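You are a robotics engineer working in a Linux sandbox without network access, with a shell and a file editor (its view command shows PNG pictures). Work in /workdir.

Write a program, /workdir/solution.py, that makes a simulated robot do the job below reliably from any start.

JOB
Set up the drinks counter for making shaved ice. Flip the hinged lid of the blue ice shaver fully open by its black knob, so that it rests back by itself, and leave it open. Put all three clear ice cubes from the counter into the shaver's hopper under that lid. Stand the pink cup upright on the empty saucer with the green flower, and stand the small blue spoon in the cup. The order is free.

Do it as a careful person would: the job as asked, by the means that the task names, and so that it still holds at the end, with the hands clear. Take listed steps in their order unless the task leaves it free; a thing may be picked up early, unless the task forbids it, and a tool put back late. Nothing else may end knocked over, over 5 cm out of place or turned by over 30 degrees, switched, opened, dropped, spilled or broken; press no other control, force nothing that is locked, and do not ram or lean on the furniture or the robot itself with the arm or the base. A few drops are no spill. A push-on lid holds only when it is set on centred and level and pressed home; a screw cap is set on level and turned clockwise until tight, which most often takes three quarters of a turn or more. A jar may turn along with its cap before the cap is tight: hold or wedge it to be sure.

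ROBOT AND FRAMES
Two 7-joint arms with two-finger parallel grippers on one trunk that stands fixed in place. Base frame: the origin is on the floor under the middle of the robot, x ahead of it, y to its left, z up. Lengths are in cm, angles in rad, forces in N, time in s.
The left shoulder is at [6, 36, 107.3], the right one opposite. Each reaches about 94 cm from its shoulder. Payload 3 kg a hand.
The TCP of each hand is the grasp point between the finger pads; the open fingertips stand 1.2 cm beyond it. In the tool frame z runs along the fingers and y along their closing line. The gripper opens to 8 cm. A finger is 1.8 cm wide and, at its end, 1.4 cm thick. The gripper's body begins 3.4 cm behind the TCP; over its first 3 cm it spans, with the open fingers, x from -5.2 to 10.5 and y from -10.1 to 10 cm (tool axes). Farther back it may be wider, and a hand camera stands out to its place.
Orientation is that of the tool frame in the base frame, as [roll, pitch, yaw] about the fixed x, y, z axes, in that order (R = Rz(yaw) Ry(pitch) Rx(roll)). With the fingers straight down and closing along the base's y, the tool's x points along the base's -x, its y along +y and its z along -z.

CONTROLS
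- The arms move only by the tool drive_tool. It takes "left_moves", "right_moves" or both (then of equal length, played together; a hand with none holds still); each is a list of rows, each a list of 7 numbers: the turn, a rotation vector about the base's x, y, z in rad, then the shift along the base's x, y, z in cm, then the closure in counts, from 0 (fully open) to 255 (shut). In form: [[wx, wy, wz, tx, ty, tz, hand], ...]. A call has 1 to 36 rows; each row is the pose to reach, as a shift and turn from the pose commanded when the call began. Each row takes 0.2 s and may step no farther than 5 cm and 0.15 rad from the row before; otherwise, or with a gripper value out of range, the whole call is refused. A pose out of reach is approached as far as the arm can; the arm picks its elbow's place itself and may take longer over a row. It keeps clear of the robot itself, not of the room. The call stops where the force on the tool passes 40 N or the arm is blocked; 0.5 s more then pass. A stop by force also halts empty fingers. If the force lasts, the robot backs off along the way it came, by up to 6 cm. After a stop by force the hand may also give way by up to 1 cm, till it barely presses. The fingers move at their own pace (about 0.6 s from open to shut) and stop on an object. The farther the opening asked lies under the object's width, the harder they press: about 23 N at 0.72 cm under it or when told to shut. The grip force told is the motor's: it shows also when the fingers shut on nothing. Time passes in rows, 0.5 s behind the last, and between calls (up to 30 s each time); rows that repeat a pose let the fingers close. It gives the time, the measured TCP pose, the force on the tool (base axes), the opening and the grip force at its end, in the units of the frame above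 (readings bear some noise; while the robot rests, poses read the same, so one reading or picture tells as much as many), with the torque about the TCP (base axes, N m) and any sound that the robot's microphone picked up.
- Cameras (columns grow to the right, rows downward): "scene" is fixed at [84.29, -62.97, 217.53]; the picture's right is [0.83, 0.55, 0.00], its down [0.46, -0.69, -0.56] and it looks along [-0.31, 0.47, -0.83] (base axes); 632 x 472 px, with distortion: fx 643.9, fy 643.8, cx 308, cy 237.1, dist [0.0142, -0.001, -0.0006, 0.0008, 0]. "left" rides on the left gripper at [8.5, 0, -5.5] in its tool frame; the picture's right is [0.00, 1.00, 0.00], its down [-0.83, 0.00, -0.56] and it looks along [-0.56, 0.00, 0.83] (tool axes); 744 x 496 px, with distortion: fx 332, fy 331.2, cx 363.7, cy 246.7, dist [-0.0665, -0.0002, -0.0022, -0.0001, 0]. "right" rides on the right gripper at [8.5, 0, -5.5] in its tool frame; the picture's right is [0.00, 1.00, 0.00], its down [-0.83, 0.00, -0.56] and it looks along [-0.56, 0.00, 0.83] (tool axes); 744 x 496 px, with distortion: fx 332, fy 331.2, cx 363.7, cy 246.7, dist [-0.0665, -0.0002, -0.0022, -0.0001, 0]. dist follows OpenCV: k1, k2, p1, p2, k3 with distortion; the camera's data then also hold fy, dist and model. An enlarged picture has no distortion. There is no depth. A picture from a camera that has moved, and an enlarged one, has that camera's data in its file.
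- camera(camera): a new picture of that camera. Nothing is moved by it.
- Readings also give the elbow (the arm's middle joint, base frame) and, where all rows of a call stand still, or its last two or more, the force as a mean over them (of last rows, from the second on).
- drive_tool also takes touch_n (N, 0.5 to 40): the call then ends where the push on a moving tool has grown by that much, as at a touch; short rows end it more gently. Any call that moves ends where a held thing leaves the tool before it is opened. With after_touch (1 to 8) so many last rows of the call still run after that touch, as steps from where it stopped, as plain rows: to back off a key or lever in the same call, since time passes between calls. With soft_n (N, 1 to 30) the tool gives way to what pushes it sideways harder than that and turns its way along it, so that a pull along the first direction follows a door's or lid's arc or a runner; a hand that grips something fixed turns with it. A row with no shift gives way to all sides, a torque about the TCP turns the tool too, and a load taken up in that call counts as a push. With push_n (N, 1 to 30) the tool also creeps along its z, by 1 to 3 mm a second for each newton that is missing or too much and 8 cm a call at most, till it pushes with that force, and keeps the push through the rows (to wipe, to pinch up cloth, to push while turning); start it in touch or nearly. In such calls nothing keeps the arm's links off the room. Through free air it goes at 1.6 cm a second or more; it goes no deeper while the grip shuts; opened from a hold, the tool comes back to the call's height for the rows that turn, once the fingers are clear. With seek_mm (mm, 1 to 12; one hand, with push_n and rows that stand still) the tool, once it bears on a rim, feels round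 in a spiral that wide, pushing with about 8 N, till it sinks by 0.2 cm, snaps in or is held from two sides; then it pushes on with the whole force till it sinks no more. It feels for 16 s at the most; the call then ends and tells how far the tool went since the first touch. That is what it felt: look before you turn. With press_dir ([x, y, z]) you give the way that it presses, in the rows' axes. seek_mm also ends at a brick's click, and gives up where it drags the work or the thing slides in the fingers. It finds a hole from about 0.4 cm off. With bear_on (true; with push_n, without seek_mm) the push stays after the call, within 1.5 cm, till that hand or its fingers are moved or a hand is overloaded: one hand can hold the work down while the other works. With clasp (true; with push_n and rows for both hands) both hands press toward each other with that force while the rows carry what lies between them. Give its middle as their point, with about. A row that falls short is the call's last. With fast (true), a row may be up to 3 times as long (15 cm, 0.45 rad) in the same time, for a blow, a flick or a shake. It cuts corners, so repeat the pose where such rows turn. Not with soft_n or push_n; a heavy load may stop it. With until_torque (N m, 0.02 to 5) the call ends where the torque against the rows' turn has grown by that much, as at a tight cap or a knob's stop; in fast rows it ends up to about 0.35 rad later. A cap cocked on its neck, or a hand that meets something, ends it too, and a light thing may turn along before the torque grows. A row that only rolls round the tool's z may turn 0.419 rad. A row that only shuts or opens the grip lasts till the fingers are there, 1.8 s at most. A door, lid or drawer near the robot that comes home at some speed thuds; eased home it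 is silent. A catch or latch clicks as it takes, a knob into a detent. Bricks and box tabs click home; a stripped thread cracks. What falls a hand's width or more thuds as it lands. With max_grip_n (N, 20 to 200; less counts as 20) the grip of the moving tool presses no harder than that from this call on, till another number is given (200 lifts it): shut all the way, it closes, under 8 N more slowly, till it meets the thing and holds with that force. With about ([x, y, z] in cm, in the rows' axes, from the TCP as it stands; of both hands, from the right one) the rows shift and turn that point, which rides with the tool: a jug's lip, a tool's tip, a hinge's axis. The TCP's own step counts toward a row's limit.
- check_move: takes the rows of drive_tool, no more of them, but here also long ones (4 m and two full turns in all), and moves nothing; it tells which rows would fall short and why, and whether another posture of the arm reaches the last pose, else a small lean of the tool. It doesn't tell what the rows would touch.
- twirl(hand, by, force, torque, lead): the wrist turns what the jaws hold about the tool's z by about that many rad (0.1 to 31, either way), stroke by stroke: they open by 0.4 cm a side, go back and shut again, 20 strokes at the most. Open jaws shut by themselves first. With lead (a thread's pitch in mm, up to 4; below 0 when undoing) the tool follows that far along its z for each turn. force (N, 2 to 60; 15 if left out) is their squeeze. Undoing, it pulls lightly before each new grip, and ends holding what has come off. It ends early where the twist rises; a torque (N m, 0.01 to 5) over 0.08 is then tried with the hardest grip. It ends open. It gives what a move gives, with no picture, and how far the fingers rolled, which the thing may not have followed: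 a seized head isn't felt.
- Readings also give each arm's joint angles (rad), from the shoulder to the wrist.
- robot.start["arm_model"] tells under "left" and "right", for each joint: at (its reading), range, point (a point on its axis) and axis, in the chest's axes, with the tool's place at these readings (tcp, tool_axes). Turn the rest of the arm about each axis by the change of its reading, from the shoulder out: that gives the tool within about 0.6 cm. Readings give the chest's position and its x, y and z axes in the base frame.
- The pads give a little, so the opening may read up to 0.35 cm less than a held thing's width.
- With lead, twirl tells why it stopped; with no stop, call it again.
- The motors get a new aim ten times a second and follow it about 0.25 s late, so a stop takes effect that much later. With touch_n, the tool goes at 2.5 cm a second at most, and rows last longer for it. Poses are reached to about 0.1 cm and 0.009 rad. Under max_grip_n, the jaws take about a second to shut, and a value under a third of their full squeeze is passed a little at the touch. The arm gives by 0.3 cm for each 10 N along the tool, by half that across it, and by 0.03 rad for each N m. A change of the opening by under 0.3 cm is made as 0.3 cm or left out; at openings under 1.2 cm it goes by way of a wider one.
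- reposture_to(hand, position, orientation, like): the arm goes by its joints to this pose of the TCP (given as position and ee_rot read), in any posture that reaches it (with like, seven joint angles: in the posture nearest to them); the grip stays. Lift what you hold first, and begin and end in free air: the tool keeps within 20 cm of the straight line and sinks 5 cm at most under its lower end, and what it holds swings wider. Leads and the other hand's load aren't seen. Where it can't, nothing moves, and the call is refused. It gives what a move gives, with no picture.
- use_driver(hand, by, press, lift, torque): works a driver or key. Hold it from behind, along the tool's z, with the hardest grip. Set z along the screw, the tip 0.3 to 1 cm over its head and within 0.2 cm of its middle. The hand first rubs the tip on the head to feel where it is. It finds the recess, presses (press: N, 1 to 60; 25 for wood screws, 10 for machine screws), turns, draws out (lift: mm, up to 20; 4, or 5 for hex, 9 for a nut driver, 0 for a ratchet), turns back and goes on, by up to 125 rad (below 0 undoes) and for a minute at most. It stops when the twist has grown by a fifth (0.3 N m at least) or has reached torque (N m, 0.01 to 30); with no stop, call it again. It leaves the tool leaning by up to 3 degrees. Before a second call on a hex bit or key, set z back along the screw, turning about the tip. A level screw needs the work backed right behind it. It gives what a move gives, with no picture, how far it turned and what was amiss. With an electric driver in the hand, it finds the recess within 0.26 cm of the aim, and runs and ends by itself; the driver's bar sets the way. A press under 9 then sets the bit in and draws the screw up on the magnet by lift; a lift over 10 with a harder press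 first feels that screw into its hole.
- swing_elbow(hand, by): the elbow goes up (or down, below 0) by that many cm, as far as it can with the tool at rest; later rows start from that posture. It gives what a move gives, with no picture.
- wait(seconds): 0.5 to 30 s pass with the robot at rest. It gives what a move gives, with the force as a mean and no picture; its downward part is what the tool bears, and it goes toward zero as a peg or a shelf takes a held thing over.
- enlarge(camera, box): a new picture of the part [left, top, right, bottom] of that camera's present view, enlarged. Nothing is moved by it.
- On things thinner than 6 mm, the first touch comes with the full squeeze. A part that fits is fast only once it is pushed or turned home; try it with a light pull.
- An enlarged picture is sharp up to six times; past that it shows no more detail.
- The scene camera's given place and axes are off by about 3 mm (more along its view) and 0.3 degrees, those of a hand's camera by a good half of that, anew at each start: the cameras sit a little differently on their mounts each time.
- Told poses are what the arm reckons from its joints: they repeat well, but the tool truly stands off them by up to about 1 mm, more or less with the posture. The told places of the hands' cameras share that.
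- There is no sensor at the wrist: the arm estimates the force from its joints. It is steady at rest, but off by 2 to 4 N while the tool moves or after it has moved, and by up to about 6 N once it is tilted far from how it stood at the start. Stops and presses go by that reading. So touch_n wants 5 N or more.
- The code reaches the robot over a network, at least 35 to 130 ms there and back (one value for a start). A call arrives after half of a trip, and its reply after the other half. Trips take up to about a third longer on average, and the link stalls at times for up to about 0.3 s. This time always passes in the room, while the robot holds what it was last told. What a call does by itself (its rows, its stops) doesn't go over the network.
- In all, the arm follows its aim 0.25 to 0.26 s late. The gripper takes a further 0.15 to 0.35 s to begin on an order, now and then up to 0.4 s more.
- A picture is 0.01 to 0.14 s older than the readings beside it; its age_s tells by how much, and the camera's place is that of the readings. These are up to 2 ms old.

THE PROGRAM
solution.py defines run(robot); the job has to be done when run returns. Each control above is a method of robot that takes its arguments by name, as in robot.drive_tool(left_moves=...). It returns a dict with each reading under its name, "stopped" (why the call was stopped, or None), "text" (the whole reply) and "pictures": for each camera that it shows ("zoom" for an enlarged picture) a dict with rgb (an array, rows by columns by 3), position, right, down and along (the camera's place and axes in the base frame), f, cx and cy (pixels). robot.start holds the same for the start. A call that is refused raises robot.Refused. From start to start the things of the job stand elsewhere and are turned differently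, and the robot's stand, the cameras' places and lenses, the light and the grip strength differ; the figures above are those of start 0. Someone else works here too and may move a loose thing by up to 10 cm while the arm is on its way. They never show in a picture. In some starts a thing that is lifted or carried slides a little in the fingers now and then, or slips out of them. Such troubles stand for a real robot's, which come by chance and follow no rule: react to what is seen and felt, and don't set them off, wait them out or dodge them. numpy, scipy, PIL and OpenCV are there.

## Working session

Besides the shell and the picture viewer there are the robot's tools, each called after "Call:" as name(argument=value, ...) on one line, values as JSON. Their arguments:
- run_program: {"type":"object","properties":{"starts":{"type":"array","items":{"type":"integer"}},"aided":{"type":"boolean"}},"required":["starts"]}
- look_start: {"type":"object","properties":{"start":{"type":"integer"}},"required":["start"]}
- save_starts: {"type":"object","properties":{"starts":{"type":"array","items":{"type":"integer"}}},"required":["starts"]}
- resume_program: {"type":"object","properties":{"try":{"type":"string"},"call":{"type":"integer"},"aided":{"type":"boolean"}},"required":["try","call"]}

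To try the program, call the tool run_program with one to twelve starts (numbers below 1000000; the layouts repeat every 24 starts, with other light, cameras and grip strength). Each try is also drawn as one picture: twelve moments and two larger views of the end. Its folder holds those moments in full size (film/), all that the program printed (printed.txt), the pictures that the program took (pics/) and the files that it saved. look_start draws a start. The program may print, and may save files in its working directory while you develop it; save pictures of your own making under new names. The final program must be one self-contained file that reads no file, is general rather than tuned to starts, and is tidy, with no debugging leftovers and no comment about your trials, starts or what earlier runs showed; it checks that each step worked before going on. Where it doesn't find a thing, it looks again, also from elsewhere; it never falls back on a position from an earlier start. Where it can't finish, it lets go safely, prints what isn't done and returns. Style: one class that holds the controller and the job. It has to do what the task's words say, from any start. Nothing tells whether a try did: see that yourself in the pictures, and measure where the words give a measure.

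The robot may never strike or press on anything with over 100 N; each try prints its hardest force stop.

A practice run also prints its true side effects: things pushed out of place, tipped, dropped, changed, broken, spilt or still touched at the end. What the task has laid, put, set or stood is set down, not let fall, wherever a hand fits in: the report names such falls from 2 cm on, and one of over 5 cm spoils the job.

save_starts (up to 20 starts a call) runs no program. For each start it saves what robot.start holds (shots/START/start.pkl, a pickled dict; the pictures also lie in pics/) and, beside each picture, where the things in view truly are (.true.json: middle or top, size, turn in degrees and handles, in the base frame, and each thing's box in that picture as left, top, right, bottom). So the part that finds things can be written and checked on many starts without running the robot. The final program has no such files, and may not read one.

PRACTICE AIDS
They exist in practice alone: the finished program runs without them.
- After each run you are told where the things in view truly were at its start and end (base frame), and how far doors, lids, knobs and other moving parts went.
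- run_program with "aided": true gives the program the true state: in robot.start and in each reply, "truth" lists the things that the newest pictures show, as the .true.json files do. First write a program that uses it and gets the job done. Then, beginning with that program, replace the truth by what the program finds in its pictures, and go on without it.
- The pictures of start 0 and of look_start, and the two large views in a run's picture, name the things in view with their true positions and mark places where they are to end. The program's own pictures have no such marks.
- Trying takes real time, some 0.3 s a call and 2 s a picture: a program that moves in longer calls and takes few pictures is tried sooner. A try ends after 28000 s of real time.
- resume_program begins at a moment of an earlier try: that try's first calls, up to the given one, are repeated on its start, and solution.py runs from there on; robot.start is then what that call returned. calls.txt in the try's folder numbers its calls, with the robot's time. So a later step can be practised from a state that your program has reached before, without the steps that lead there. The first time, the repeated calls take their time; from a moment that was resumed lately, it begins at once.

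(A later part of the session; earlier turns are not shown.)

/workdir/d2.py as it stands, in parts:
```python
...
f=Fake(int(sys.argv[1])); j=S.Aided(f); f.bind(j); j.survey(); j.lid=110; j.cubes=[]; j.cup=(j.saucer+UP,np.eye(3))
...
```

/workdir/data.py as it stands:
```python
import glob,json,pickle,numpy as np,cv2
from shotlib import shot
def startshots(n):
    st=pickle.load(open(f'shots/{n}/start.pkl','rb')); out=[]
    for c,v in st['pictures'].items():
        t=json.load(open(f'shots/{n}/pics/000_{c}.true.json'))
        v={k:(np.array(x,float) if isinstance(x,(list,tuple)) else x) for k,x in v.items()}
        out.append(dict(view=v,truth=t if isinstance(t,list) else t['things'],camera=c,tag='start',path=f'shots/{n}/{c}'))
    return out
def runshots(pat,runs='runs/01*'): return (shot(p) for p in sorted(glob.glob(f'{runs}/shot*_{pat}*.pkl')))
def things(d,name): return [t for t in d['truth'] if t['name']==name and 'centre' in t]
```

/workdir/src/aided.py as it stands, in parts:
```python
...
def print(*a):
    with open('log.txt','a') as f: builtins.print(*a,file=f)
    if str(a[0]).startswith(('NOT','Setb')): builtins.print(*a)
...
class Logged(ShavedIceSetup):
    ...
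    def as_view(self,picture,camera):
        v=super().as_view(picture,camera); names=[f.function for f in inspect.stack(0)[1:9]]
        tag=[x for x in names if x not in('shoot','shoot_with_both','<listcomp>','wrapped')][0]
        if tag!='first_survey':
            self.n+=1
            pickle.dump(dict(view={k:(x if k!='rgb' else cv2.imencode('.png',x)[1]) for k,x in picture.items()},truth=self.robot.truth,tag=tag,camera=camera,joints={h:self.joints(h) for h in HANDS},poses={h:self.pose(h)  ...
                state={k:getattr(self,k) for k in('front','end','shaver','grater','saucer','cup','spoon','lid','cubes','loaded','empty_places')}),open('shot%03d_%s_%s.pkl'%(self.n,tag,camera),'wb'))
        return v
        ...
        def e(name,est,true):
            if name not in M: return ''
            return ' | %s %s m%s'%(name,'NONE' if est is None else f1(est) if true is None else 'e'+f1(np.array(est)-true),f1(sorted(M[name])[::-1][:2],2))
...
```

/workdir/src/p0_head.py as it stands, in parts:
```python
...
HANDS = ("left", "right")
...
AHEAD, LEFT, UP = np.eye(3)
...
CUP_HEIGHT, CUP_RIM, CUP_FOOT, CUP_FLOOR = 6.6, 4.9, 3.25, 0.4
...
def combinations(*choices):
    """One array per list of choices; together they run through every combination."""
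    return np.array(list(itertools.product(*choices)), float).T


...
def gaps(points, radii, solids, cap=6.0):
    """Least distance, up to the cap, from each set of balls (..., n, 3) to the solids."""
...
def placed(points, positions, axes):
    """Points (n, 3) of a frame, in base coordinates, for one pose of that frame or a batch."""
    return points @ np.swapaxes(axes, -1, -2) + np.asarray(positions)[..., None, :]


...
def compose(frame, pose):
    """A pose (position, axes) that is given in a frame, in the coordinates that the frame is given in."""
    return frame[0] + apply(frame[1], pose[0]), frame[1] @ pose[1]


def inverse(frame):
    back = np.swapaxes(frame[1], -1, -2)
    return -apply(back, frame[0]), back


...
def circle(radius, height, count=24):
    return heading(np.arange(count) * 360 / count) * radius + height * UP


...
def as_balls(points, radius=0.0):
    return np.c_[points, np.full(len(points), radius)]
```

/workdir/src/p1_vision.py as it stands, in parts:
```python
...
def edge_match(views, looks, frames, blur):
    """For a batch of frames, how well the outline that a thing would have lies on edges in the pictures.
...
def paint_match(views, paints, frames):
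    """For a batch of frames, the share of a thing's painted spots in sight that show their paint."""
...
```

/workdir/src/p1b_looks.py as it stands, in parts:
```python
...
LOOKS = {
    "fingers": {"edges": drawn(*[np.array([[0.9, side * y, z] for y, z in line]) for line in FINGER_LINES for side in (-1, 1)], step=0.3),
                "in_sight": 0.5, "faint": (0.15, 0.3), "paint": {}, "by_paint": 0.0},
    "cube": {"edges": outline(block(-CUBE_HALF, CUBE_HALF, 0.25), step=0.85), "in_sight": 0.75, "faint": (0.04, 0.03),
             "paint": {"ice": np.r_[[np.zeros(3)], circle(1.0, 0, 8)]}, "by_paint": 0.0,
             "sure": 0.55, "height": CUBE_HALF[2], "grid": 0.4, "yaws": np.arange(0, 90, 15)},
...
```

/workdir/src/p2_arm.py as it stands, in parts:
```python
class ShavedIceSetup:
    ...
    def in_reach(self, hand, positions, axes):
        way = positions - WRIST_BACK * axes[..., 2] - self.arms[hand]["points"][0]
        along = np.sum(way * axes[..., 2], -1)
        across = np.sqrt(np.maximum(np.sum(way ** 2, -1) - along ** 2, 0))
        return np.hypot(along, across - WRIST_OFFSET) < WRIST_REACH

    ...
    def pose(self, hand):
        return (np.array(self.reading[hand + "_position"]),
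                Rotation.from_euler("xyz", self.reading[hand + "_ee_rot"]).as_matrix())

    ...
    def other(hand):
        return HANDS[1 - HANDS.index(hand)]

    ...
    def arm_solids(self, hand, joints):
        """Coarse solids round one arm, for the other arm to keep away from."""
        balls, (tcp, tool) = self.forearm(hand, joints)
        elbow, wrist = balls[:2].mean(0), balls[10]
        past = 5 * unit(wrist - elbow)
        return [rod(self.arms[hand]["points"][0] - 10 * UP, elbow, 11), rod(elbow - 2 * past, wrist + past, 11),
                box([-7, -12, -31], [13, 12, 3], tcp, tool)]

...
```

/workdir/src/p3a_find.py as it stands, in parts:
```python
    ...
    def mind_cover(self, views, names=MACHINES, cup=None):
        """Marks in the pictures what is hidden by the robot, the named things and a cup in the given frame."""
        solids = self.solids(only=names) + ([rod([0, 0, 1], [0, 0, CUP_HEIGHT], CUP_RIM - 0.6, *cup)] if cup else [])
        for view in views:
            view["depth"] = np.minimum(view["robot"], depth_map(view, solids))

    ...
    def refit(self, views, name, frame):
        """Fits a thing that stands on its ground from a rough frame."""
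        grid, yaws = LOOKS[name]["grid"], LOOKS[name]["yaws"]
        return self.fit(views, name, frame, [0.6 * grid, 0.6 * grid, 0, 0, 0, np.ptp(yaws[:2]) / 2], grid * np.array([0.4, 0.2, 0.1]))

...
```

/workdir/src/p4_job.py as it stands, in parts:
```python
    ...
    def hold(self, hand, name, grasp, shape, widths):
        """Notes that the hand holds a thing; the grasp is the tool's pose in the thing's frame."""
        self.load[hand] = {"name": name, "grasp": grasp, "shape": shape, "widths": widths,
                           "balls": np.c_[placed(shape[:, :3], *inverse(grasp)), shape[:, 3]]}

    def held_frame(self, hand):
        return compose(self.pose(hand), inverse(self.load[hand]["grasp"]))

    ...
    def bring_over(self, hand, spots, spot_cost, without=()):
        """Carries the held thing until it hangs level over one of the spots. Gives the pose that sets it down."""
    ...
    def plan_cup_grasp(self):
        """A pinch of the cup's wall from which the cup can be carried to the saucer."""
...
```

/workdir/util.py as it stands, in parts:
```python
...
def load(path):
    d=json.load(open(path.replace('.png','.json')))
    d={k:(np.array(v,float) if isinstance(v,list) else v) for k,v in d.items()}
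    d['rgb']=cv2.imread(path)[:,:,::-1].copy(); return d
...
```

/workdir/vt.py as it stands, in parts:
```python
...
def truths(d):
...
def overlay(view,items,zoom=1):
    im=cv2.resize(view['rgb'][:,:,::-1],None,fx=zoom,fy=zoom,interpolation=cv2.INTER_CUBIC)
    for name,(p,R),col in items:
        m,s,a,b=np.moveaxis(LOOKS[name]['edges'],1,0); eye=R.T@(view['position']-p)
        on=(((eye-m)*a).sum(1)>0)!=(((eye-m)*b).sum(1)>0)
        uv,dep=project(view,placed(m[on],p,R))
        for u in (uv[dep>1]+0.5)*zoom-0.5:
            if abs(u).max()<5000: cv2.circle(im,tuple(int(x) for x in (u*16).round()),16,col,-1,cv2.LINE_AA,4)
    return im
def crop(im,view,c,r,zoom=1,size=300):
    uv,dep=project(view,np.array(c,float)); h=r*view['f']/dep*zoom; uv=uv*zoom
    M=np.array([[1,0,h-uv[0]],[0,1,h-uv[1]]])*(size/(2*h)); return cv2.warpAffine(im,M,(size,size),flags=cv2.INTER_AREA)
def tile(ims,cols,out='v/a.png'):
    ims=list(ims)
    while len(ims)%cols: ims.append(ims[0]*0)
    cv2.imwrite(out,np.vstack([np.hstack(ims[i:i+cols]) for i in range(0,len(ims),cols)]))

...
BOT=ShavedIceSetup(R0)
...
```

```bash
cd /workdir; head -70 runs/011_start48/log.txt | cut -c1-330
```

```text
  first_survey t=0 cpu=3.1 | shaver e[-0.1,-0.1,0.0] m[0.55,0.55] | grater e[-0.3,-0.3,0.0] m[0.38,0.14]
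STEP survey 0.0
  survey t=20 cpu=9.1 | shaver e[0.1,-0.1,0.0] m[0.51,0.51] | grater e[0.3,0.1,0.0] m[0.31,0.19] | cup e[-0.1,-0.1,0.0] m[0.77,0.77] | saucer e[0.1,-0.0,0.0] m[0.71,0.54] | spoon e[-0.0,0.0,0.0] m[0.81,0.53] | cubes [0.1,0.1,0.0] [0.1,0.1,0.0] [0.1,0.0,0.0] m[0.83,0.77,0.65,0.46,0.45,0.45] front 32.0 end -22.0
STEP open_lid 20.2
  inspect_shaver t=34 cpu=0.6 | shaver e[-0.0,0.0,0.0] m[0.48] lid 0.0/-0.0
  swing to 113
  follow_shaver t=39 cpu=0.4 | shaver e[-0.0,0.0,0.0] m[0.41]
   settle 50.6 right touch [71.3,-8.3,123.6] [70.9,-8.6,124.1] [-1.5,0.5,-1.1] 2.15 []
  inspect_shaver t=58 cpu=0.5 | shaver e[-0.0,0.0,0.0] m[0.49] lid 109.0/109.4
STEP load_ice 57.6
  look_again t=64 cpu=0.4 | cup e[-0.1,-0.1,0.0] m[0.06] | cubes [-0.1,-0.0,0.0] [0.1,0.1,0.0] [0.1,0.0,0.0] m[0.89,0.84,0.84,0.39,0.34,0.32,0.25]
   width cube 2.75 72.7
  release right 1.5
  follow_shaver t=79 cpu=0.3 | shaver e[0.0,0.1,0.0] m[0.38]
   let go cube [61.4,-8.0,113.5] 4.4 83.9
STEP load_ice 88.8
  look_again t=94 cpu=0.4 | cup e[-0.1,-0.1,0.0] m[0.03] | cubes [0.1,0.0,0.0] m[0.42,0.41,0.39,0.37,0.36,0.34,0.26]
Setback: the cube is not where it was seen.
STEP survey 93.7
  survey t=109 cpu=9.9 | shaver e[0.1,-0.1,0.0] m[0.53,0.53] | grater e[0.2,0.0,0.0] m[0.32,0.32] | cup e[-0.1,-0.1,0.0] m[0.76,0.76] | saucer e[0.1,-0.1,0.0] m[0.7,0.7] | spoon e[-0.0,0.0,0.0] m[0.82,0.82] | cubes [0.1,0.1,0.0] [0.2,0.0,0.0] m[0.76,0.63,0.53,0.45,0.43,0.41] front 32.0 end -22.0
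STEP load_ice 109.2
  look_again t=127 cpu=0.4 | cup e[-0.1,-0.1,0.0] m[0.03] | cubes [-0.1,0.0,0.0] [0.2,0.0,0.0] m[0.62,0.62,0.3,0.26,0.26,0.26,0.23]
   width cube 2.75 135.7
  release right 1.75
  follow_shaver t=140 cpu=0.4 | shaver e[-0.0,-0.1,0.0] m[0.42]
   let go cube [58.1,-8.2,113.9] 4.1 145.7
STEP load_ice 150.8
  look_again t=161 cpu=0.4 | cup e[-0.1,-0.1,0.0] m[0.02] | cubes [0.0,-0.0,0.0] m[0.94,0.94,0.51,0.38,0.35,0.34,0.34]
   width cube 2.75 170.1
  release left 1.75
  follow_shaver t=175 cpu=0.4 | shaver e[0.1,-0.2,0.0] m[0.42]
   settle 180.1 left touch [61.1,-8.8,114.5] [61.1,-8.9,115.3] [2.5,-3.4,1.9] 2.75 []
   let go cube [61.3,-8.9,114.8] 4.25 180.1
STEP set_cup 185.1
  look_again t=195 cpu=0.2 | cup e[-0.1,0.0,0.0] m[0.79,0.79]
   width cup 0.29 204.5
  look_at_cup_and_saucer t=210 cpu=0.9 | cup e[0.1,0.1,-0.0] m[0.75,0.73] | saucer e[-0.2,-0.1,0.0] m[0.59,0.54]
   width cup 0.29 211.4
   settle 214.5 right touch [47.2,25.7,95.6] [47.2,25.8,96.1] [2.4,1.8,1.5] 0.29 []
   let go cup [48.3,30.0,90.9] 3.0 214.5
  inspect_cup t=225 cpu=0.6 | cup e[-0.0,-0.1,0.0] m[0.79,0.79] | saucer e[-0.0,-0.0,0.0] m[0.72,0.72]
STEP stand_spoon 225.0
  look_again t=232 cpu=0.4 | cup e[-0.0,-0.1,0.0] m[0.02] | spoon e[0.1,-0.0,0.0] m[0.83,0.83]
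   settle 240.8 left touch [34.0,-10.8,91.0] [34.0,-10.9,91.6] [2.1,-3.1,1.6] 2.75 []
   width spoon 0.8 244.0
  look_at_spoon_and_cup t=248 cpu=0.6 | cup e[0.0,-0.1,0.0] m[0.68,0.68] | spoon e[0.1,0.1,-0.0] m[0.79,0.78]
   width spoon 0.8 252.3
   width spoon 0.8 254.7
   choose bring_over ['left'] 936 0.5s None
Setback: no clear way was found for the spoon.
   choose bring_over ['left'] 936 0.4s None
Setback while freeing the left hand: no clear way was found for the spoon.
STEP survey 254.7
  survey t=270 cpu=9.2 | shaver e[0.1,-0.1,0.0] m[0.54,0.54] | grater e[-0.0,0.1,0.0] m[0.32,0.2] | cup e[0.1,0.1,0.0] m[0.77,0.77] | saucer e[0.1,-0.0,0.0] m[0.67,0.67] | spoon e[-2.0,-0.0,3.7] m[0.66,0.58] | cubes m[0.52,0.46,0.43,0.42,0.42,0.39] front 32.0 end -22.0
STEP stand_spoon 269.9
Setback: no clear motion was found.
   choose bring_over ['left'] 936 0.5s None
Setback while freeing the left hand: no clear way was found for the spoon.
STEP survey 269.9
  survey t=296 cpu=9.0 | shaver e[0.1,-0.0,0.0] m[0.54,0.54] | grater e[0.0,0.1,0.0] m[0.31,0.18] | cup e[0.1,0.0,0.0] m[0.74,0.74] | saucer e[0.1,-0.0,0.0] m[0.66,0.66] | spoon e[-2.0,-0.1,3.7] m[0.52,0.52] | cubes m[0.47,0.44,0.44,0.43,0.37,0.32] front 32.0 end -22.0
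STEP stand_spoon 295.6
Setback: no clear motion was found.
   choose bring_over ['left'] 936 0.4s None
Setback while freeing the left hand: no clear way was found for the spoon.
STEP survey 295.6
  survey t=322 cpu=8.7 | shaver e[0.1,-0.1,0.0] m[0.54,0.54] | grater e[0.3,-0.1,0.0] m[0.32,0.17] | cup e[0.2,0.1,0.0] m[0.69,0.69] | saucer e[0.1,-0.0,0.0] m[0.61,0.61] | spoon e[-1.9,-0.0,3.8] m[0.52,0.52] | cubes [2.4,-8.0,-20.5] m[0.68,0.52,0.46,0.45,0.42,0.41] front 32.0 end -22.0
STEP load_ice 321.6
Setback: no clear motion was found.
   choose bring_over ['left'] 936 0.5s None
Setback while freeing the left hand: no clear way was found for the spoon.
```

```bash
cd /workdir && grep -A9 -m1 "STEP set_cup" runs/011_start52/log.txt | cut -c1-250; echo; grep -A28 -m1 "STEP stand_spoon" runs/011_start55/log.txt | cut -c1-250; echo;  grep -A12 -m1 "STEP stand_spoon" runs/011_start53/log.txt | cut -c1-250
```

```text
STEP set_cup 161.1
  look_again t=173 cpu=0.2 | cup e[0.0,0.0,0.0] m[0.81,0.81]
   width cup 0.27 183.0
   choose bring_over ['left'] 156 0.1s None
Setback: no clear way was found for the cup.
   settle 192.1 left touch [43.2,-25.0,94.4] [43.1,-25.1,95.2] [-0.7,1.7,0.4] 0.27 []
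   let go cup [46.0,-21.7,90.2] 2.27 192.1
STEP survey 194.9
  survey t=212 cpu=8.1 | shaver e[0.1,-0.1,0.0] m[0.52,0.52] | grater e[-0.1,-0.0,0.0] m[0.41,0.24] | cup e[0.0,-0.1,0.0] m[0.82,0.82] | saucer e[0.0,-0.2,0.0] m[0.68,0.68] | spoon e[0.0,-0.2,0.0] m[0.79,0.79] | cubes m[0.48,0.45,0.45,0.44,0.41,0.39]
STEP set_cup 212.3

STEP stand_spoon 191.9
  look_again t=197 cpu=0.4 | cup e[0.0,-0.1,0.0] m[0.04] | spoon e[-0.0,-0.1,0.0] m[0.65,0.65]
   settle 204.1 left touch [33.4,-9.2,90.9] [33.4,-9.2,91.4] [-0.1,-1.7,-0.1] 2.76 []
   width spoon 0.85 207.4
  look_at_spoon_and_cup t=211 cpu=0.6 | cup e[-0.1,-0.4,0.0] m[0.69,0.69] | spoon e[0.1,-0.1,-0.2] m[0.66,0.66]
   width spoon 0.82 212.5
  look_at_spoon_and_cup t=212 cpu=0.7 | cup e[-0.1,-0.4,0.0] m[0.69,0.69] | spoon e[0.1,-0.0,-0.3] m[0.71,0.7]
   width spoon 0.81 217.3
   width spoon 0.81 219.4
  look_at_spoon_and_cup t=225 cpu=0.7 | cup e[0.0,-0.2,0.0] m[0.68,0.68] | spoon e[3.9,6.3,-2.5] m[0.62,0.58]
   width spoon 0.81 227.0
  look_at_spoon_and_cup t=227 cpu=0.6 | cup e[-0.1,-0.4,0.0] m[0.71,0.71] | spoon e[0.1,0.0,-0.2] m[0.74,0.34]
   width spoon 0.81 229.0
  look_at_spoon_and_cup t=229 cpu=0.6 | cup e[-0.1,-0.4,0.0] m[0.67,0.67] | spoon e[0.2,0.1,-0.4] m[0.66,0.65]
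   width spoon 0.81 233.6
   width spoon 0.81 235.7
Setback: the spoon did not get down into the cup.
   choose bring_over ['left'] 936 0.5s None
Setback while freeing the left hand: no clear way was found for the spoon.
STEP survey 237.2
  survey t=254 cpu=9.0 | shaver e[0.2,-0.0,0.0] m[0.49,0.49] | grater e[0.1,-0.1,0.0] m[0.39,0.25] | cup e[0.3,0.0,0.0] m[0.81,0.81] | saucer e[0.4,-0.0,0.0] m[0.74,0.74] | spoon e[2.8,-0.1,-3.2] m[0.56,0.56] | cubes m[0.45,0.42,0.41,0.41,0.4,0.36] f
STEP stand_spoon 254.1
Setback: no clear motion was found.
   choose bring_over ['left'] 936 0.4s None
Setback while freeing the left hand: no clear way was found for the spoon.
STEP survey 254.1
  survey t=279 cpu=8.9 | shaver e[0.3,-0.1,0.0] m[0.47,0.47] | grater e[0.1,-0.4,0.0] m[0.36,0.36] | cup e[0.3,-0.0,0.0] m[0.8,0.8] | saucer e[0.4,-0.0,0.0] m[0.74,0.74] | spoon e[2.8,-0.1,-3.1] m[0.55,0.54] | cubes m[0.44,0.43,0.39,0.37,0.37,0.37] f
STEP stand_spoon 279.4
Setback: no clear motion was found.

STEP stand_spoon 190.3
  look_again t=201 cpu=0.5 | cup e[0.0,0.1,0.0] m[0.17] | spoon e[-0.1,-0.0,0.0] m[0.83,0.83]
   settle 209.7 left touch [41.8,3.3,90.9] [41.8,3.2,91.4] [0.8,-1.0,1.2] 2.76 []
   width spoon 0.84 212.9
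   settle 221.7 left touch [34.4,0.7,90.8] [34.4,0.7,91.4] [0.1,1.4,-0.8] 0.84 []
   let go spoon [35.9,4.1,90.2] 2.8 221.7
STEP stand_spoon 224.1
  look_again t=233 cpu=0.4 | cup e[-1.0,-1.4,0.0] m[0.69,0.63] | spoon e[0.1,0.1,0.0] m[0.81,0.81]
   settle 241.3 right touch [33.9,-0.6,90.9] [33.9,-0.6,91.4] [-0.6,-1.0,1.6] 2.76 []
   width spoon 0.92 244.8
  look_at_spoon_and_cup t=249 cpu=1.3 | cup e[-0.3,0.2,0.0] m[0.6,0.6] | saucer e[-0.3,-0.0,0.0] m[0.63,0.63] | spoon e[0.1,-0.1,-0.2] m[0.6,0.58]
   width spoon 0.92 255.5
   settle 259.5 right touch [30.8,4.9,90.9] [30.8,4.9,91.4] [0.1,-0.7,2.3] 0.92 []
```

```bash
cd /workdir && grep -A42 -m1 "STEP stand_spoon" runs/011_start53/log.txt | tail -31 | cut -c1-220; echo; grep -A9 -m1 "STEP stand_spoon" runs/011_start51/log.txt | cut -c1-200; grep -B6 -A3 Setback runs/011_start49/log.txt | cut -c1-200
```

```text
   settle 259.5 right touch [30.8,4.9,90.9] [30.8,4.9,91.4] [0.1,-0.7,2.3] 0.92 []
   let go spoon [36.0,4.1,90.1] 2.92 259.5
STEP stand_spoon 262.0
  look_again t=265 cpu=0.4 | cup e[-0.3,0.2,0.0] m[0.29] | spoon e[-0.0,0.0,0.0] m[0.65,0.65]
   settle 272.8 right touch [31.8,4.8,91.0] [31.8,4.8,91.5] [0.2,1.2,2.5] 2.92 []
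   width spoon 0.84 276.1
  look_at_spoon_and_cup t=279 cpu=0.7 | cup e[-0.3,0.2,0.0] m[0.52,0.5] | spoon e[-5.4,1.2,6.8] m[0.4,0.28]
   choose bring_over ['right'] 936 0.5s None
Setback: no clear way was found for the spoon.
   choose bring_over ['right'] 936 0.5s None
Setback while freeing the right hand: no clear way was found for the spoon.
STEP survey 279.2
  survey t=296 cpu=8.7 | shaver e[0.1,0.0,0.0] m[0.5,0.5] | grater e[-0.2,0.0,0.0] m[0.36,0.22] | cup e[-0.0,0.1,0.0] m[0.79,0.79] | saucer e[-0.0,0.0,0.0] m[0.76,0.76] | spoon e[-5.1,-6.9,1.9] m[0.46,0.41] | cubes m[0.5
STEP stand_spoon 295.9
  inspect_cup t=311 cpu=0.6 | cup e[0.1,0.1,0.0] m[0.76,0.76] | saucer e[0.1,0.0,0.0] m[0.68,0.68] | spoon e[0.7,-0.1,8.8] m[0.09]
Setback: the spoon was not found.
   choose bring_over ['right'] 936 0.5s None
Setback while freeing the right hand: no clear way was found for the spoon.
STEP survey 310.6
  survey t=326 cpu=8.4 | shaver e[0.0,0.1,0.0] m[0.49,0.49] | grater e[-0.3,0.0,0.0] m[0.35,0.29] | cup e[-0.0,0.1,0.0] m[0.77,0.77] | saucer e[-0.0,0.0,0.0] m[0.73,0.73] | spoon e[-4.9,-6.8,2.0] m[0.41,0.4] | cubes m[0.
STEP stand_spoon 326.1
  inspect_cup t=342 cpu=0.5 | cup e[0.1,0.1,0.0] m[0.83,0.83] | saucer e[0.0,0.1,0.0] m[0.73,0.73] | spoon e[0.3,-0.1,8.3] m[0.08]
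Setback: the spoon was not found.
   choose bring_over ['right'] 936 0.4s None
Setback while freeing the right hand: no clear way was found for the spoon.
STEP survey 342.3
  survey t=358 cpu=7.6 | shaver e[0.1,0.1,0.0] m[0.49,0.49] | grater e[-0.2,-0.0,0.0] m[0.35,0.22] | cup e[-0.0,0.2,0.0] m[0.77,0.77] | saucer e[-0.1,0.1,0.0] m[0.75,0.75] | spoon e[-4.7,-6.3,2.3] m[0.38,0.37] | cubes m[
STEP stand_spoon 357.7
  inspect_cup t=372 cpu=0.5 | cup e[0.1,0.1,0.0] m[0.83,0.83] | saucer e[0.0,0.0,0.0] m[0.73,0.73] | spoon e[0.2,-0.1,8.2] m[0.08]
Setback: the spoon was not found.
   choose bring_over ['right'] 936 0.4s None

STEP stand_spoon 200.2
  look_again t=210 cpu=0.3 | cup e[-0.0,-0.1,0.0] m[0.01] | spoon e[-0.1,0.1,0.0] m[0.76,0.76]
   settle 217.3 left touch [41.4,-6.8,90.9] [41.4,-6.8,91.4] [-0.8,-0.2,-2.0] 2.75 []
   width spoon 0.81 220.7
  look_at_spoon_and_cup t=224 cpu=0.7 | cup e[0.2,0.0,0.0] m[0.67,0.67] | spoon e[0.1,-0.0,0.2] m[0.72,0.72]
   width spoon 0.81 228.6
   width spoon 0.81 230.8
  look_at_spoon_and_cup t=234 cpu=0.7 | cup e[0.2,0.1,0.0] m[0.64,0.64] | spoon e[1.6,6.4,0.5] m[0.61,0.59]
   choose bring_over ['left'] 936 0.3s None
Setback: no clear way was found for the spoon.
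  follow_shaver t=117 cpu=0.3 | shaver e[-0.0,-0.2,0.0] m[0.44]
   let go cube [72.4,-3.0,114.2] 4.56 121.4
STEP load_ice 126.0
  look_again t=135 cpu=0.4 | cup e[0.0,-0.1,0.0] m[0.0] | cubes [-0.1,-0.1,0.0] m[0.95,0.95,0.49,0.34,0.33,0.31,0.24]
   width cube 2.76 143.7
  release left 2.0
Setback: no free way for the left arm.
   settle 153.8 left touch [64.7,16.9,91.3] [64.6,16.9,91.8] [-1.0,-2.0,1.0] 2.76 []
   let go cube [65.0,16.9,91.3] 4.76 153.8
STEP survey 156.4
```

```bash
cd /workdir && ls runs/011_start53/shot*spoon* && cat >> vt.py <<'E'
def restore(d):
    """the bot as it was when shot d was taken"""
    b=BOT; b.mount=d['mount']; r={'t':d['t']}
    for h in HANDS:
        r[h+'_joint angles']=d['joints'][h]; r[h+'_grip_width']=d['widths'][h]; r[h+'_position']=d['poses'][h][0]; r[h+'_ee_rot']=Rotation.from_matrix(d['poses'][h][1]).as_euler('xyz'); r[h+'_grip_force']=0
    b.reading=r
    for k,v in d['state'].items(): setattr(b,k,list(v) if isinstance(v,list) else v)
    b.load={h:(l and dict(l)) for h,l in d['load'].items()}; b.aim={h:b.pose(h) for h in HANDS}
    return b.as_view(d['view'],d['camera'])
def groups(pat,runs):
    G={}
    for d in runshots(pat,runs): G.setdefault((d['path'].rsplit('/',1)[0],d['t']),[]).append(d)
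    return list(G.values())
E
rm -f v/a.png; cat > t13.py <<'E'
from vt import *
ims=[]
for ds in groups('look_at_spoon','runs/011_start53')+groups('look_at_spoon','runs/011_start51')[:1]:
    vs=[restore(d) for d in ds]; h=ds[0]['camera']; f=BOT.held_frame(h); BOT.mind_cover(vs,["shaver","lid","grater"])
    for v in vs:
        im=overlay(v,[('spoon',f,(0,0,255))]); im[v['depth']<np.linalg.norm(f[0]-v['position'])-6]//=2
        ims.append(cv2.resize(im,(480,320)))
        print(ds[0]['t'],edge_match([v],LOOKS['spoon'],(f[0][None],f[1][None]),0.15),paint_match([v],LOOKS['spoon']['paint'],(f[0][None],f[1][None])))
tile(ims,2)
E
python3 t13.py
```

```text
runs/011_start53/shot027_look_at_spoon_and_cup_right.pkl
runs/011_start53/shot028_look_at_spoon_and_cup_left.pkl
runs/011_start53/shot030_look_at_spoon_and_cup_right.pkl
runs/011_start53/shot031_look_at_spoon_and_cup_left.pkl
249.2 [0.43] [0.65]
249.2 [0.2] [0.72]
279.2 [0.2] [0.]
279.2 [0.1] [0.03]
223.9 [0.26] [0.97]
223.9 [0.28] [0.94]
```

View /workdir/v/a.png

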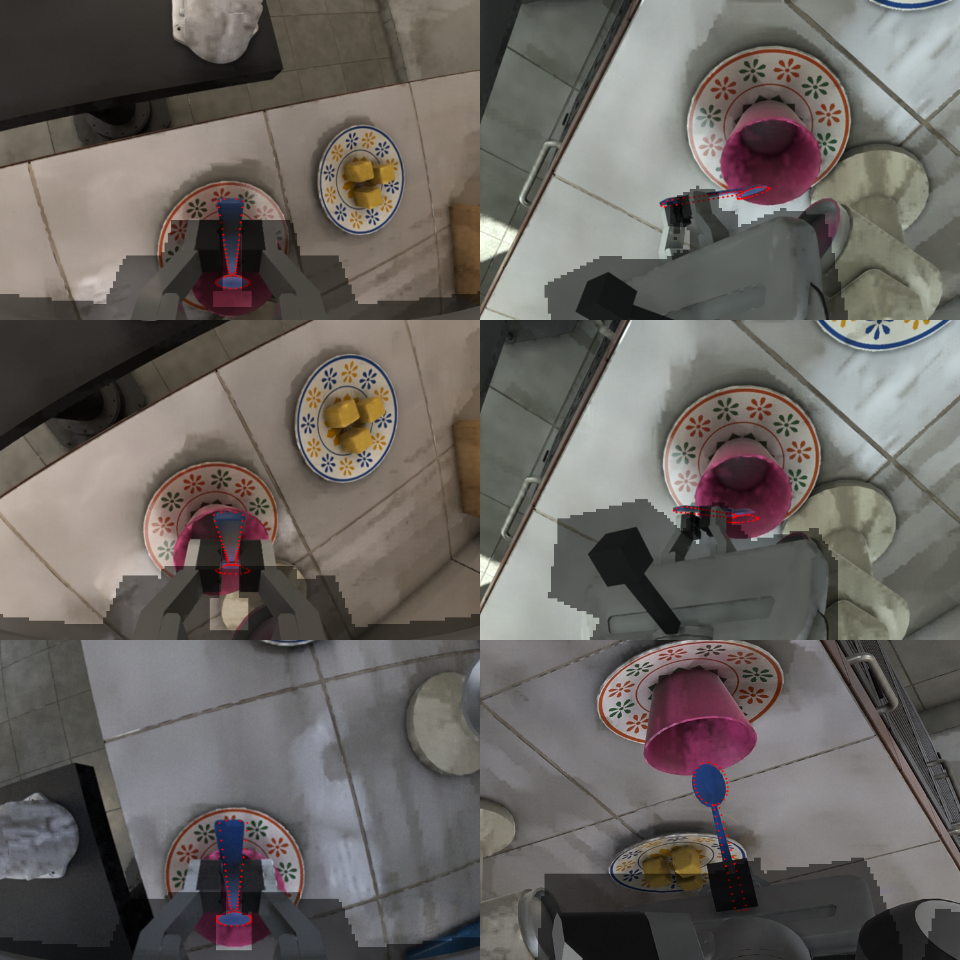

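```bash
cd /workdir && cat > sl.py <<'E'
from vt import *
import sys
for run in sorted(glob.glob(sys.argv[1])):
    o=[]; seen=set()
    for p in sorted(glob.glob(run+'/shot*.pkl')):
        if not any(k in p for k in('overhopper','cupheld_','spoonheld_','follow_sh','look_at')): continue
        d=pickle.load(open(p,'rb')); h=d['camera']
        if h not in HANDS or not d['load'][h]: continue
        L=d['load'][h]; f=compose(d['poses'][h],inverse(L['grasp'])); n=L['name']
        T=things(d,{'cube':'ice cube','cup':'sundae cup','spoon':'enamel spoon'}[n])
        if not T or (n!='cube' and n in seen): continue
        seen.add(n)
        c=f[0]+(3.3*f[1][:,2] if n=='cup' else 0); t=min(T,key=lambda t:np.linalg.norm(t['centre']-c)); e=(t['centre']-c)@d['poses'][h][1]
        tl=np.degrees(np.arccos(np.clip(f[1][2,2],-1,1)))
        o.append(n[:3]+('%.1f'%np.linalg.norm(e) if np.linalg.norm(e)<0.45 else str(e.round(1))+'t%d/%s'%(tl,t['tilt'])))
    print(run[-2:],*o)
E
python3 sl.py 'runs/01[01]_*'; grep -h "heard\|left the tool\|slipped" runs/011_*/log.txt | cut -c1-200
```

```text
25 cub0.1 cub0.1 cub0.1 cup0.4 spo0.2
27 cub0.1 cub0.1 cub0.0 cup0.2 spo0.1
28 cub0.1 cub0.1 cub0.0 cup0.4 spo0.2
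29 cub0.1 cub0.1 cub0.1 cup0.2 spo0.1
32 cub0.0 cub0.1 cub0.1 cup0.2 spo0.1
38 cub0.1 cub0.1 cub0.1 cup0.4 spo0.4
39 cub0.1 cub0.1 cub0.1 cup0.4 spo0.3
40 cub0.1 cub0.1 cub0.2 cup0.2 spo0.2
41 cub0.1 cub0.1 cub0.1 cup0.4 spo0.4
44 cub0.1 cub0.1 cub0.1 cup[ 0.5 -0.2  0.1]t0/2 spo0.2
45 cub0.1 cub0.1 cub0.1 cup0.2 spo0.1
46 cub0.0 cub0.0 cub0.1 cup0.4 spo0.1
48 cub0.1 cub0.1 cub0.1 cup[ 0.4 -0.2  0.2]t0/2 spo0.1
49 cub0.1 cub0.1 cub0.1 cup0.3 spo0.1
50 cub0.2 cub0.1 cub0.1 cup0.2 spo0.1
51 cub0.1 cub0.0 cub0.1 cup0.2 spo0.1
52 cub0.1 cub0.1 cub0.2 cup0.2 spo0.2
53 cub0.1 cub0.1 cub0.1 cup0.2 spo0.2
54 cub0.0 cub0.1 cub0.2 cup0.2 spo0.1
55 cub0.2 cub0.1 cub0.1 cup0.2 spo0.4
56 cub0.1 cub0.1 cub0.1 cup0.2 spo0.3
57 cub0.1 cub0.0 cub0.1 cup0.2 spo0.1
58 cub0.1 cub0.2 cub0.1 cup[-0.4 -0.1  0.2]t0/3 spo0.3
59 cub0.0 cub0.1 cub0.1 cup0.3 spo0.1
   settle 401.1 right stopped (right hand): the held thing left the tool; the commanded pose is now the measured [34.8,25.1,108.4] [48.2,8.9,116.8] [-4.3,7.2,-0.7] 0.0 []
Setback: the right arm was held up (stopped (right hand): the held thing left the tool; the commanded pose is now the measured one).
```

```bash
cd /workdir && cat > t14.py <<'E'
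from vt import *
ds=[d for d in runshots('look_again','runs/011_start52') if d['state']['loaded']==3]
d=ds[0]; restore(d); b=BOT; b.cup=truths(d)['cup'][0]
p=b.plan_cup_grasp(); print(p['hand'],p['cost'],p['positions'][[3,5,15,25,28]],p['joints'][[5,15,25]])
bearing, flip, pitch, swing, bend, height = combinations(np.arange(0, 360, 20), [0, 180], [0, -25, 25],np.arange(-120, 121, 30), [0, 8, 16], [3.2, 6])
i=p['index']; print(bearing[i],flip[i],pitch[i],swing[i],bend[i],height[i],b.shaver[0],b.saucer,b.cup[0],b.front,b.spoon[0])
E
python3 t14.py
```

```text
left 1.7260662540266112 [[ 40.1  -27.14  95.05]
 [ 40.1  -27.14  98.25]
 [ 46.36  -0.95  98.25]
 [ 52.75  25.5   98.25]
 [ 52.75  25.5   96.05]] [[ 1.14  0.69 -0.01  1.28 -0.22  1.29  0.51]
 [ 0.95  0.15 -0.15  2.11 -0.25  0.99  0.51]
 [ 0.7  -0.07 -0.41  2.39 -0.36  0.88  0.35]]
140.0 180.0 0.0 30.0 0.0 3.2 [64.98 -8.09 90.  ] [53.51 29.8  90.  ] [ 42.9 -23.8  90. ] 37.0 [41.4  -0.31 90.2 ]
```

```bash
cd /workdir && cat >> t14.py <<'E'
h=p['hand']; shape = as_balls(np.r_[circle(CUP_RIM, CUP_HEIGHT, 16), circle(4.1, 3.3, 12), circle(CUP_FOOT, 0, 12)])
b.hold(h,'cup',p['grasp'],shape,(0.1,1.2)); b.cup=None
r=b.reading; r[h+'_joint angles']=p['joints'][5]; r[h+'_position']=p['positions'][5]; r[h+'_ee_rot']=Rotation.from_matrix(p['axes'][5]).as_euler('xyz')
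oc=b.choose
def ch(hands,path,cost,balls,solids,**k):
    pos,ax=path; pts=placed(balls[:,:3],pos,ax); i=np.argmin(cost); print(pos[i][[0,1,2,12,22,25]])
    print('reach',b.in_reach(h,pos,ax).all(1).sum())
    around=solids+b.arm_solids(b.other(h),b.parked[b.other(h)])
    for s in around:
        g=gaps(pts,balls[:,3],[s]); 
        if (g.min(1)<0.35).any(): print(s[0],(g.min(1)<0.35).sum(),g[i].argmin(),g[i].min())
    return oc(hands,path,cost,balls,solids,**k)
b.choose=ch
try: b.bring_over(h,(b.saucer+UP)[None],np.zeros(1),without=['saucer'])
except Exception as e: print(repr(e))
E
python3 t14.py
```

```text
left 1.7260662540266112 [[ 40.1  -27.14  95.05]
 [ 40.1  -27.14  98.25]
 [ 46.36  -0.95  98.25]
 [ 52.75  25.5   98.25]
 [ 52.75  25.5   96.05]] [[ 1.14  0.69 -0.01  1.28 -0.22  1.29  0.51]
 [ 0.95  0.15 -0.15  2.11 -0.25  0.99  0.51]
 [ 0.7  -0.07 -0.41  2.39 -0.36  0.88  0.35]]
140.0 180.0 0.0 30.0 0.0 3.2 [64.98 -8.09 90.  ] [53.51 29.8  90.  ] [ 42.9 -23.8  90. ] 37.0 [41.4  -0.31 90.2 ]
[[ 40.1  -27.14  98.25]
 [ 40.1  -27.14  99.15]
 [ 40.1  -27.14 100.05]
 [ 45.4   -0.34 100.05]
 [ 50.71  26.46 100.05]
 [ 50.71  26.46  96.05]]
reach 156
[ 64.98  -8.09 107.9 ] 5 0 6.0
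[ 64.95  -2.59 112.7 ] 7 0 6.0
[ 59.48  -8.11 112.7 ] 7 0 6.0
[68.89 29.93 96.  ] 12 0 6.0
[ 64.69  29.91 105.5 ] 156 22 -0.8673462867736816
[ 64.89  29.92 110.35] 36 22 3.032658338546753
[ 25.47 -44.02 150.82] 39 0 6.0
RuntimeError('no clear way was found for the cup')
```

```bash
cd /workdir && rm -f v/a.png; cat > t15.py <<'E'
from vt import *
R=[]
for d in runshots('look_again','runs/011_*'):
    if not d['state']['cubes'] or d['state']['loaded']>=3: continue
    v=restore(d); b=BOT; e=b.cubes[0]; b.mind_cover([v],cup=b.cup); f,m=b.refit([v],'cube',e); T=truths(d).get('cube',[])
    t=min(T,key=lambda t:np.linalg.norm(t[0]-e[0])) if T else None
    R.append((m,d['path'],crop(overlay(v,[('cube',e,(0,0,255))],2),v,e[0],5,2,240),t and np.linalg.norm(t[0]-e[0]),t and np.linalg.norm(t[0]-f[0])))
R.sort(key=lambda r:r[0])
for r in R[:6]: print(round(r[0],2),r[1],r[3],r[4])
tile([r[2] for r in R[:4]],4)
E
python3 t15.py; grep -h "  survey" runs/011_*/log.txt | sed 's/.*| cubes//' | awk '{print}' | grep -v "^ m" | cut -c1-120 | head -30
```

```text
0.34 runs/011_start48/shot015_look_again_right.pkl 0.18947789963002812 0.08053140848667167
0.44 runs/011_start57/shot015_look_again_right.pkl 0.17053496304187513 0.0722593850959005
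0.59 runs/011_start55/shot012_look_again_right.pkl 0.3869343617606706 0.19774156392994702
0.6 runs/011_start54/shot015_look_again_right.pkl 0.24045304043762383 0.008363096276571474
0.62 runs/011_start48/shot021_look_again_right.pkl 0.1888353976445943 0.08295671631631646
0.66 runs/011_start59/shot018_look_again_right.pkl 0.23419034761077395 0.010949930394909305
 [0.1,0.1,0.0] [0.1,0.1,0.0] [0.1,0.0,0.0] m[0.83,0.77,0.65,0.46,0.45,0.45] front 32.0 end -22.0
 [0.1,0.1,0.0] [0.2,0.0,0.0] m[0.76,0.63,0.53,0.45,0.43,0.41] front 32.0 end -22.0
 [2.4,-8.0,-20.5] m[0.68,0.52,0.46,0.45,0.42,0.41] front 32.0 end -22.0
 [0.3,0.1,0.0] [0.1,0.1,0.0] [0.1,-0.0,0.0] m[0.92,0.76,0.72,0.45,0.4,0.39] front 32.0 end -22.0
 [0.2,0.1,0.0] m[0.75,0.44,0.39,0.37,0.37,0.31] front 32.0 end -22.0
 [-0.2,0.2,0.0] [-0.1,0.1,0.0] [0.0,0.1,0.0] m[0.79,0.78,0.71,0.47,0.45,0.43] front 27.0 end -22.5
 [0.1,0.1,0.0] [0.1,0.2,0.0] [0.1,0.2,0.0] m[0.84,0.83,0.83,0.48,0.44,0.36] front 32.0 end -22.0
 [0.1,-0.0,0.0] [0.0,-0.2,0.0] [0.1,-0.1,0.0] m[0.93,0.78,0.78,0.49,0.47,0.42] front 37.0 end -22.5
 [0.0,0.1,0.0] [0.1,0.1,0.0] [0.0,0.1,0.0] m[0.89,0.87,0.79,0.54,0.5,0.45] front 27.0 end -22.0
 [0.2,-0.1,0.0] [0.2,-0.1,0.0] [0.2,-0.1,0.0] m[0.79,0.78,0.77,0.46,0.46,0.43] front 37.0 end -22.5
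 [0.4,-0.2,0.0] [0.4,0.0,0.0] [0.2,-0.1,0.0] m[0.73,0.71,0.7,0.46,0.46,0.43] front 32.5 end -22.0
 [0.4,0.2,0.0] [0.3,0.1,0.0] [0.3,0.2,0.0] m[0.89,0.84,0.7,0.41,0.41,0.37] front 27.5 end -22.0
 [0.2,0.0,0.0] [0.2,0.0,0.0] [0.2,0.0,0.0] m[0.83,0.8,0.72,0.5,0.46,0.44] front 32.0 end -22.0
 [0.1,0.0,0.0] [0.1,-0.0,0.0] [0.2,-0.1,0.0] m[0.74,0.73,0.65,0.51,0.49,0.46] front 32.0 end -22.0
 [0.2,0.1,0.0] [0.2,0.1,0.0] [0.2,0.0,0.0] m[0.76,0.73,0.72,0.49,0.42,0.39] front 37.0 end -22.0
```

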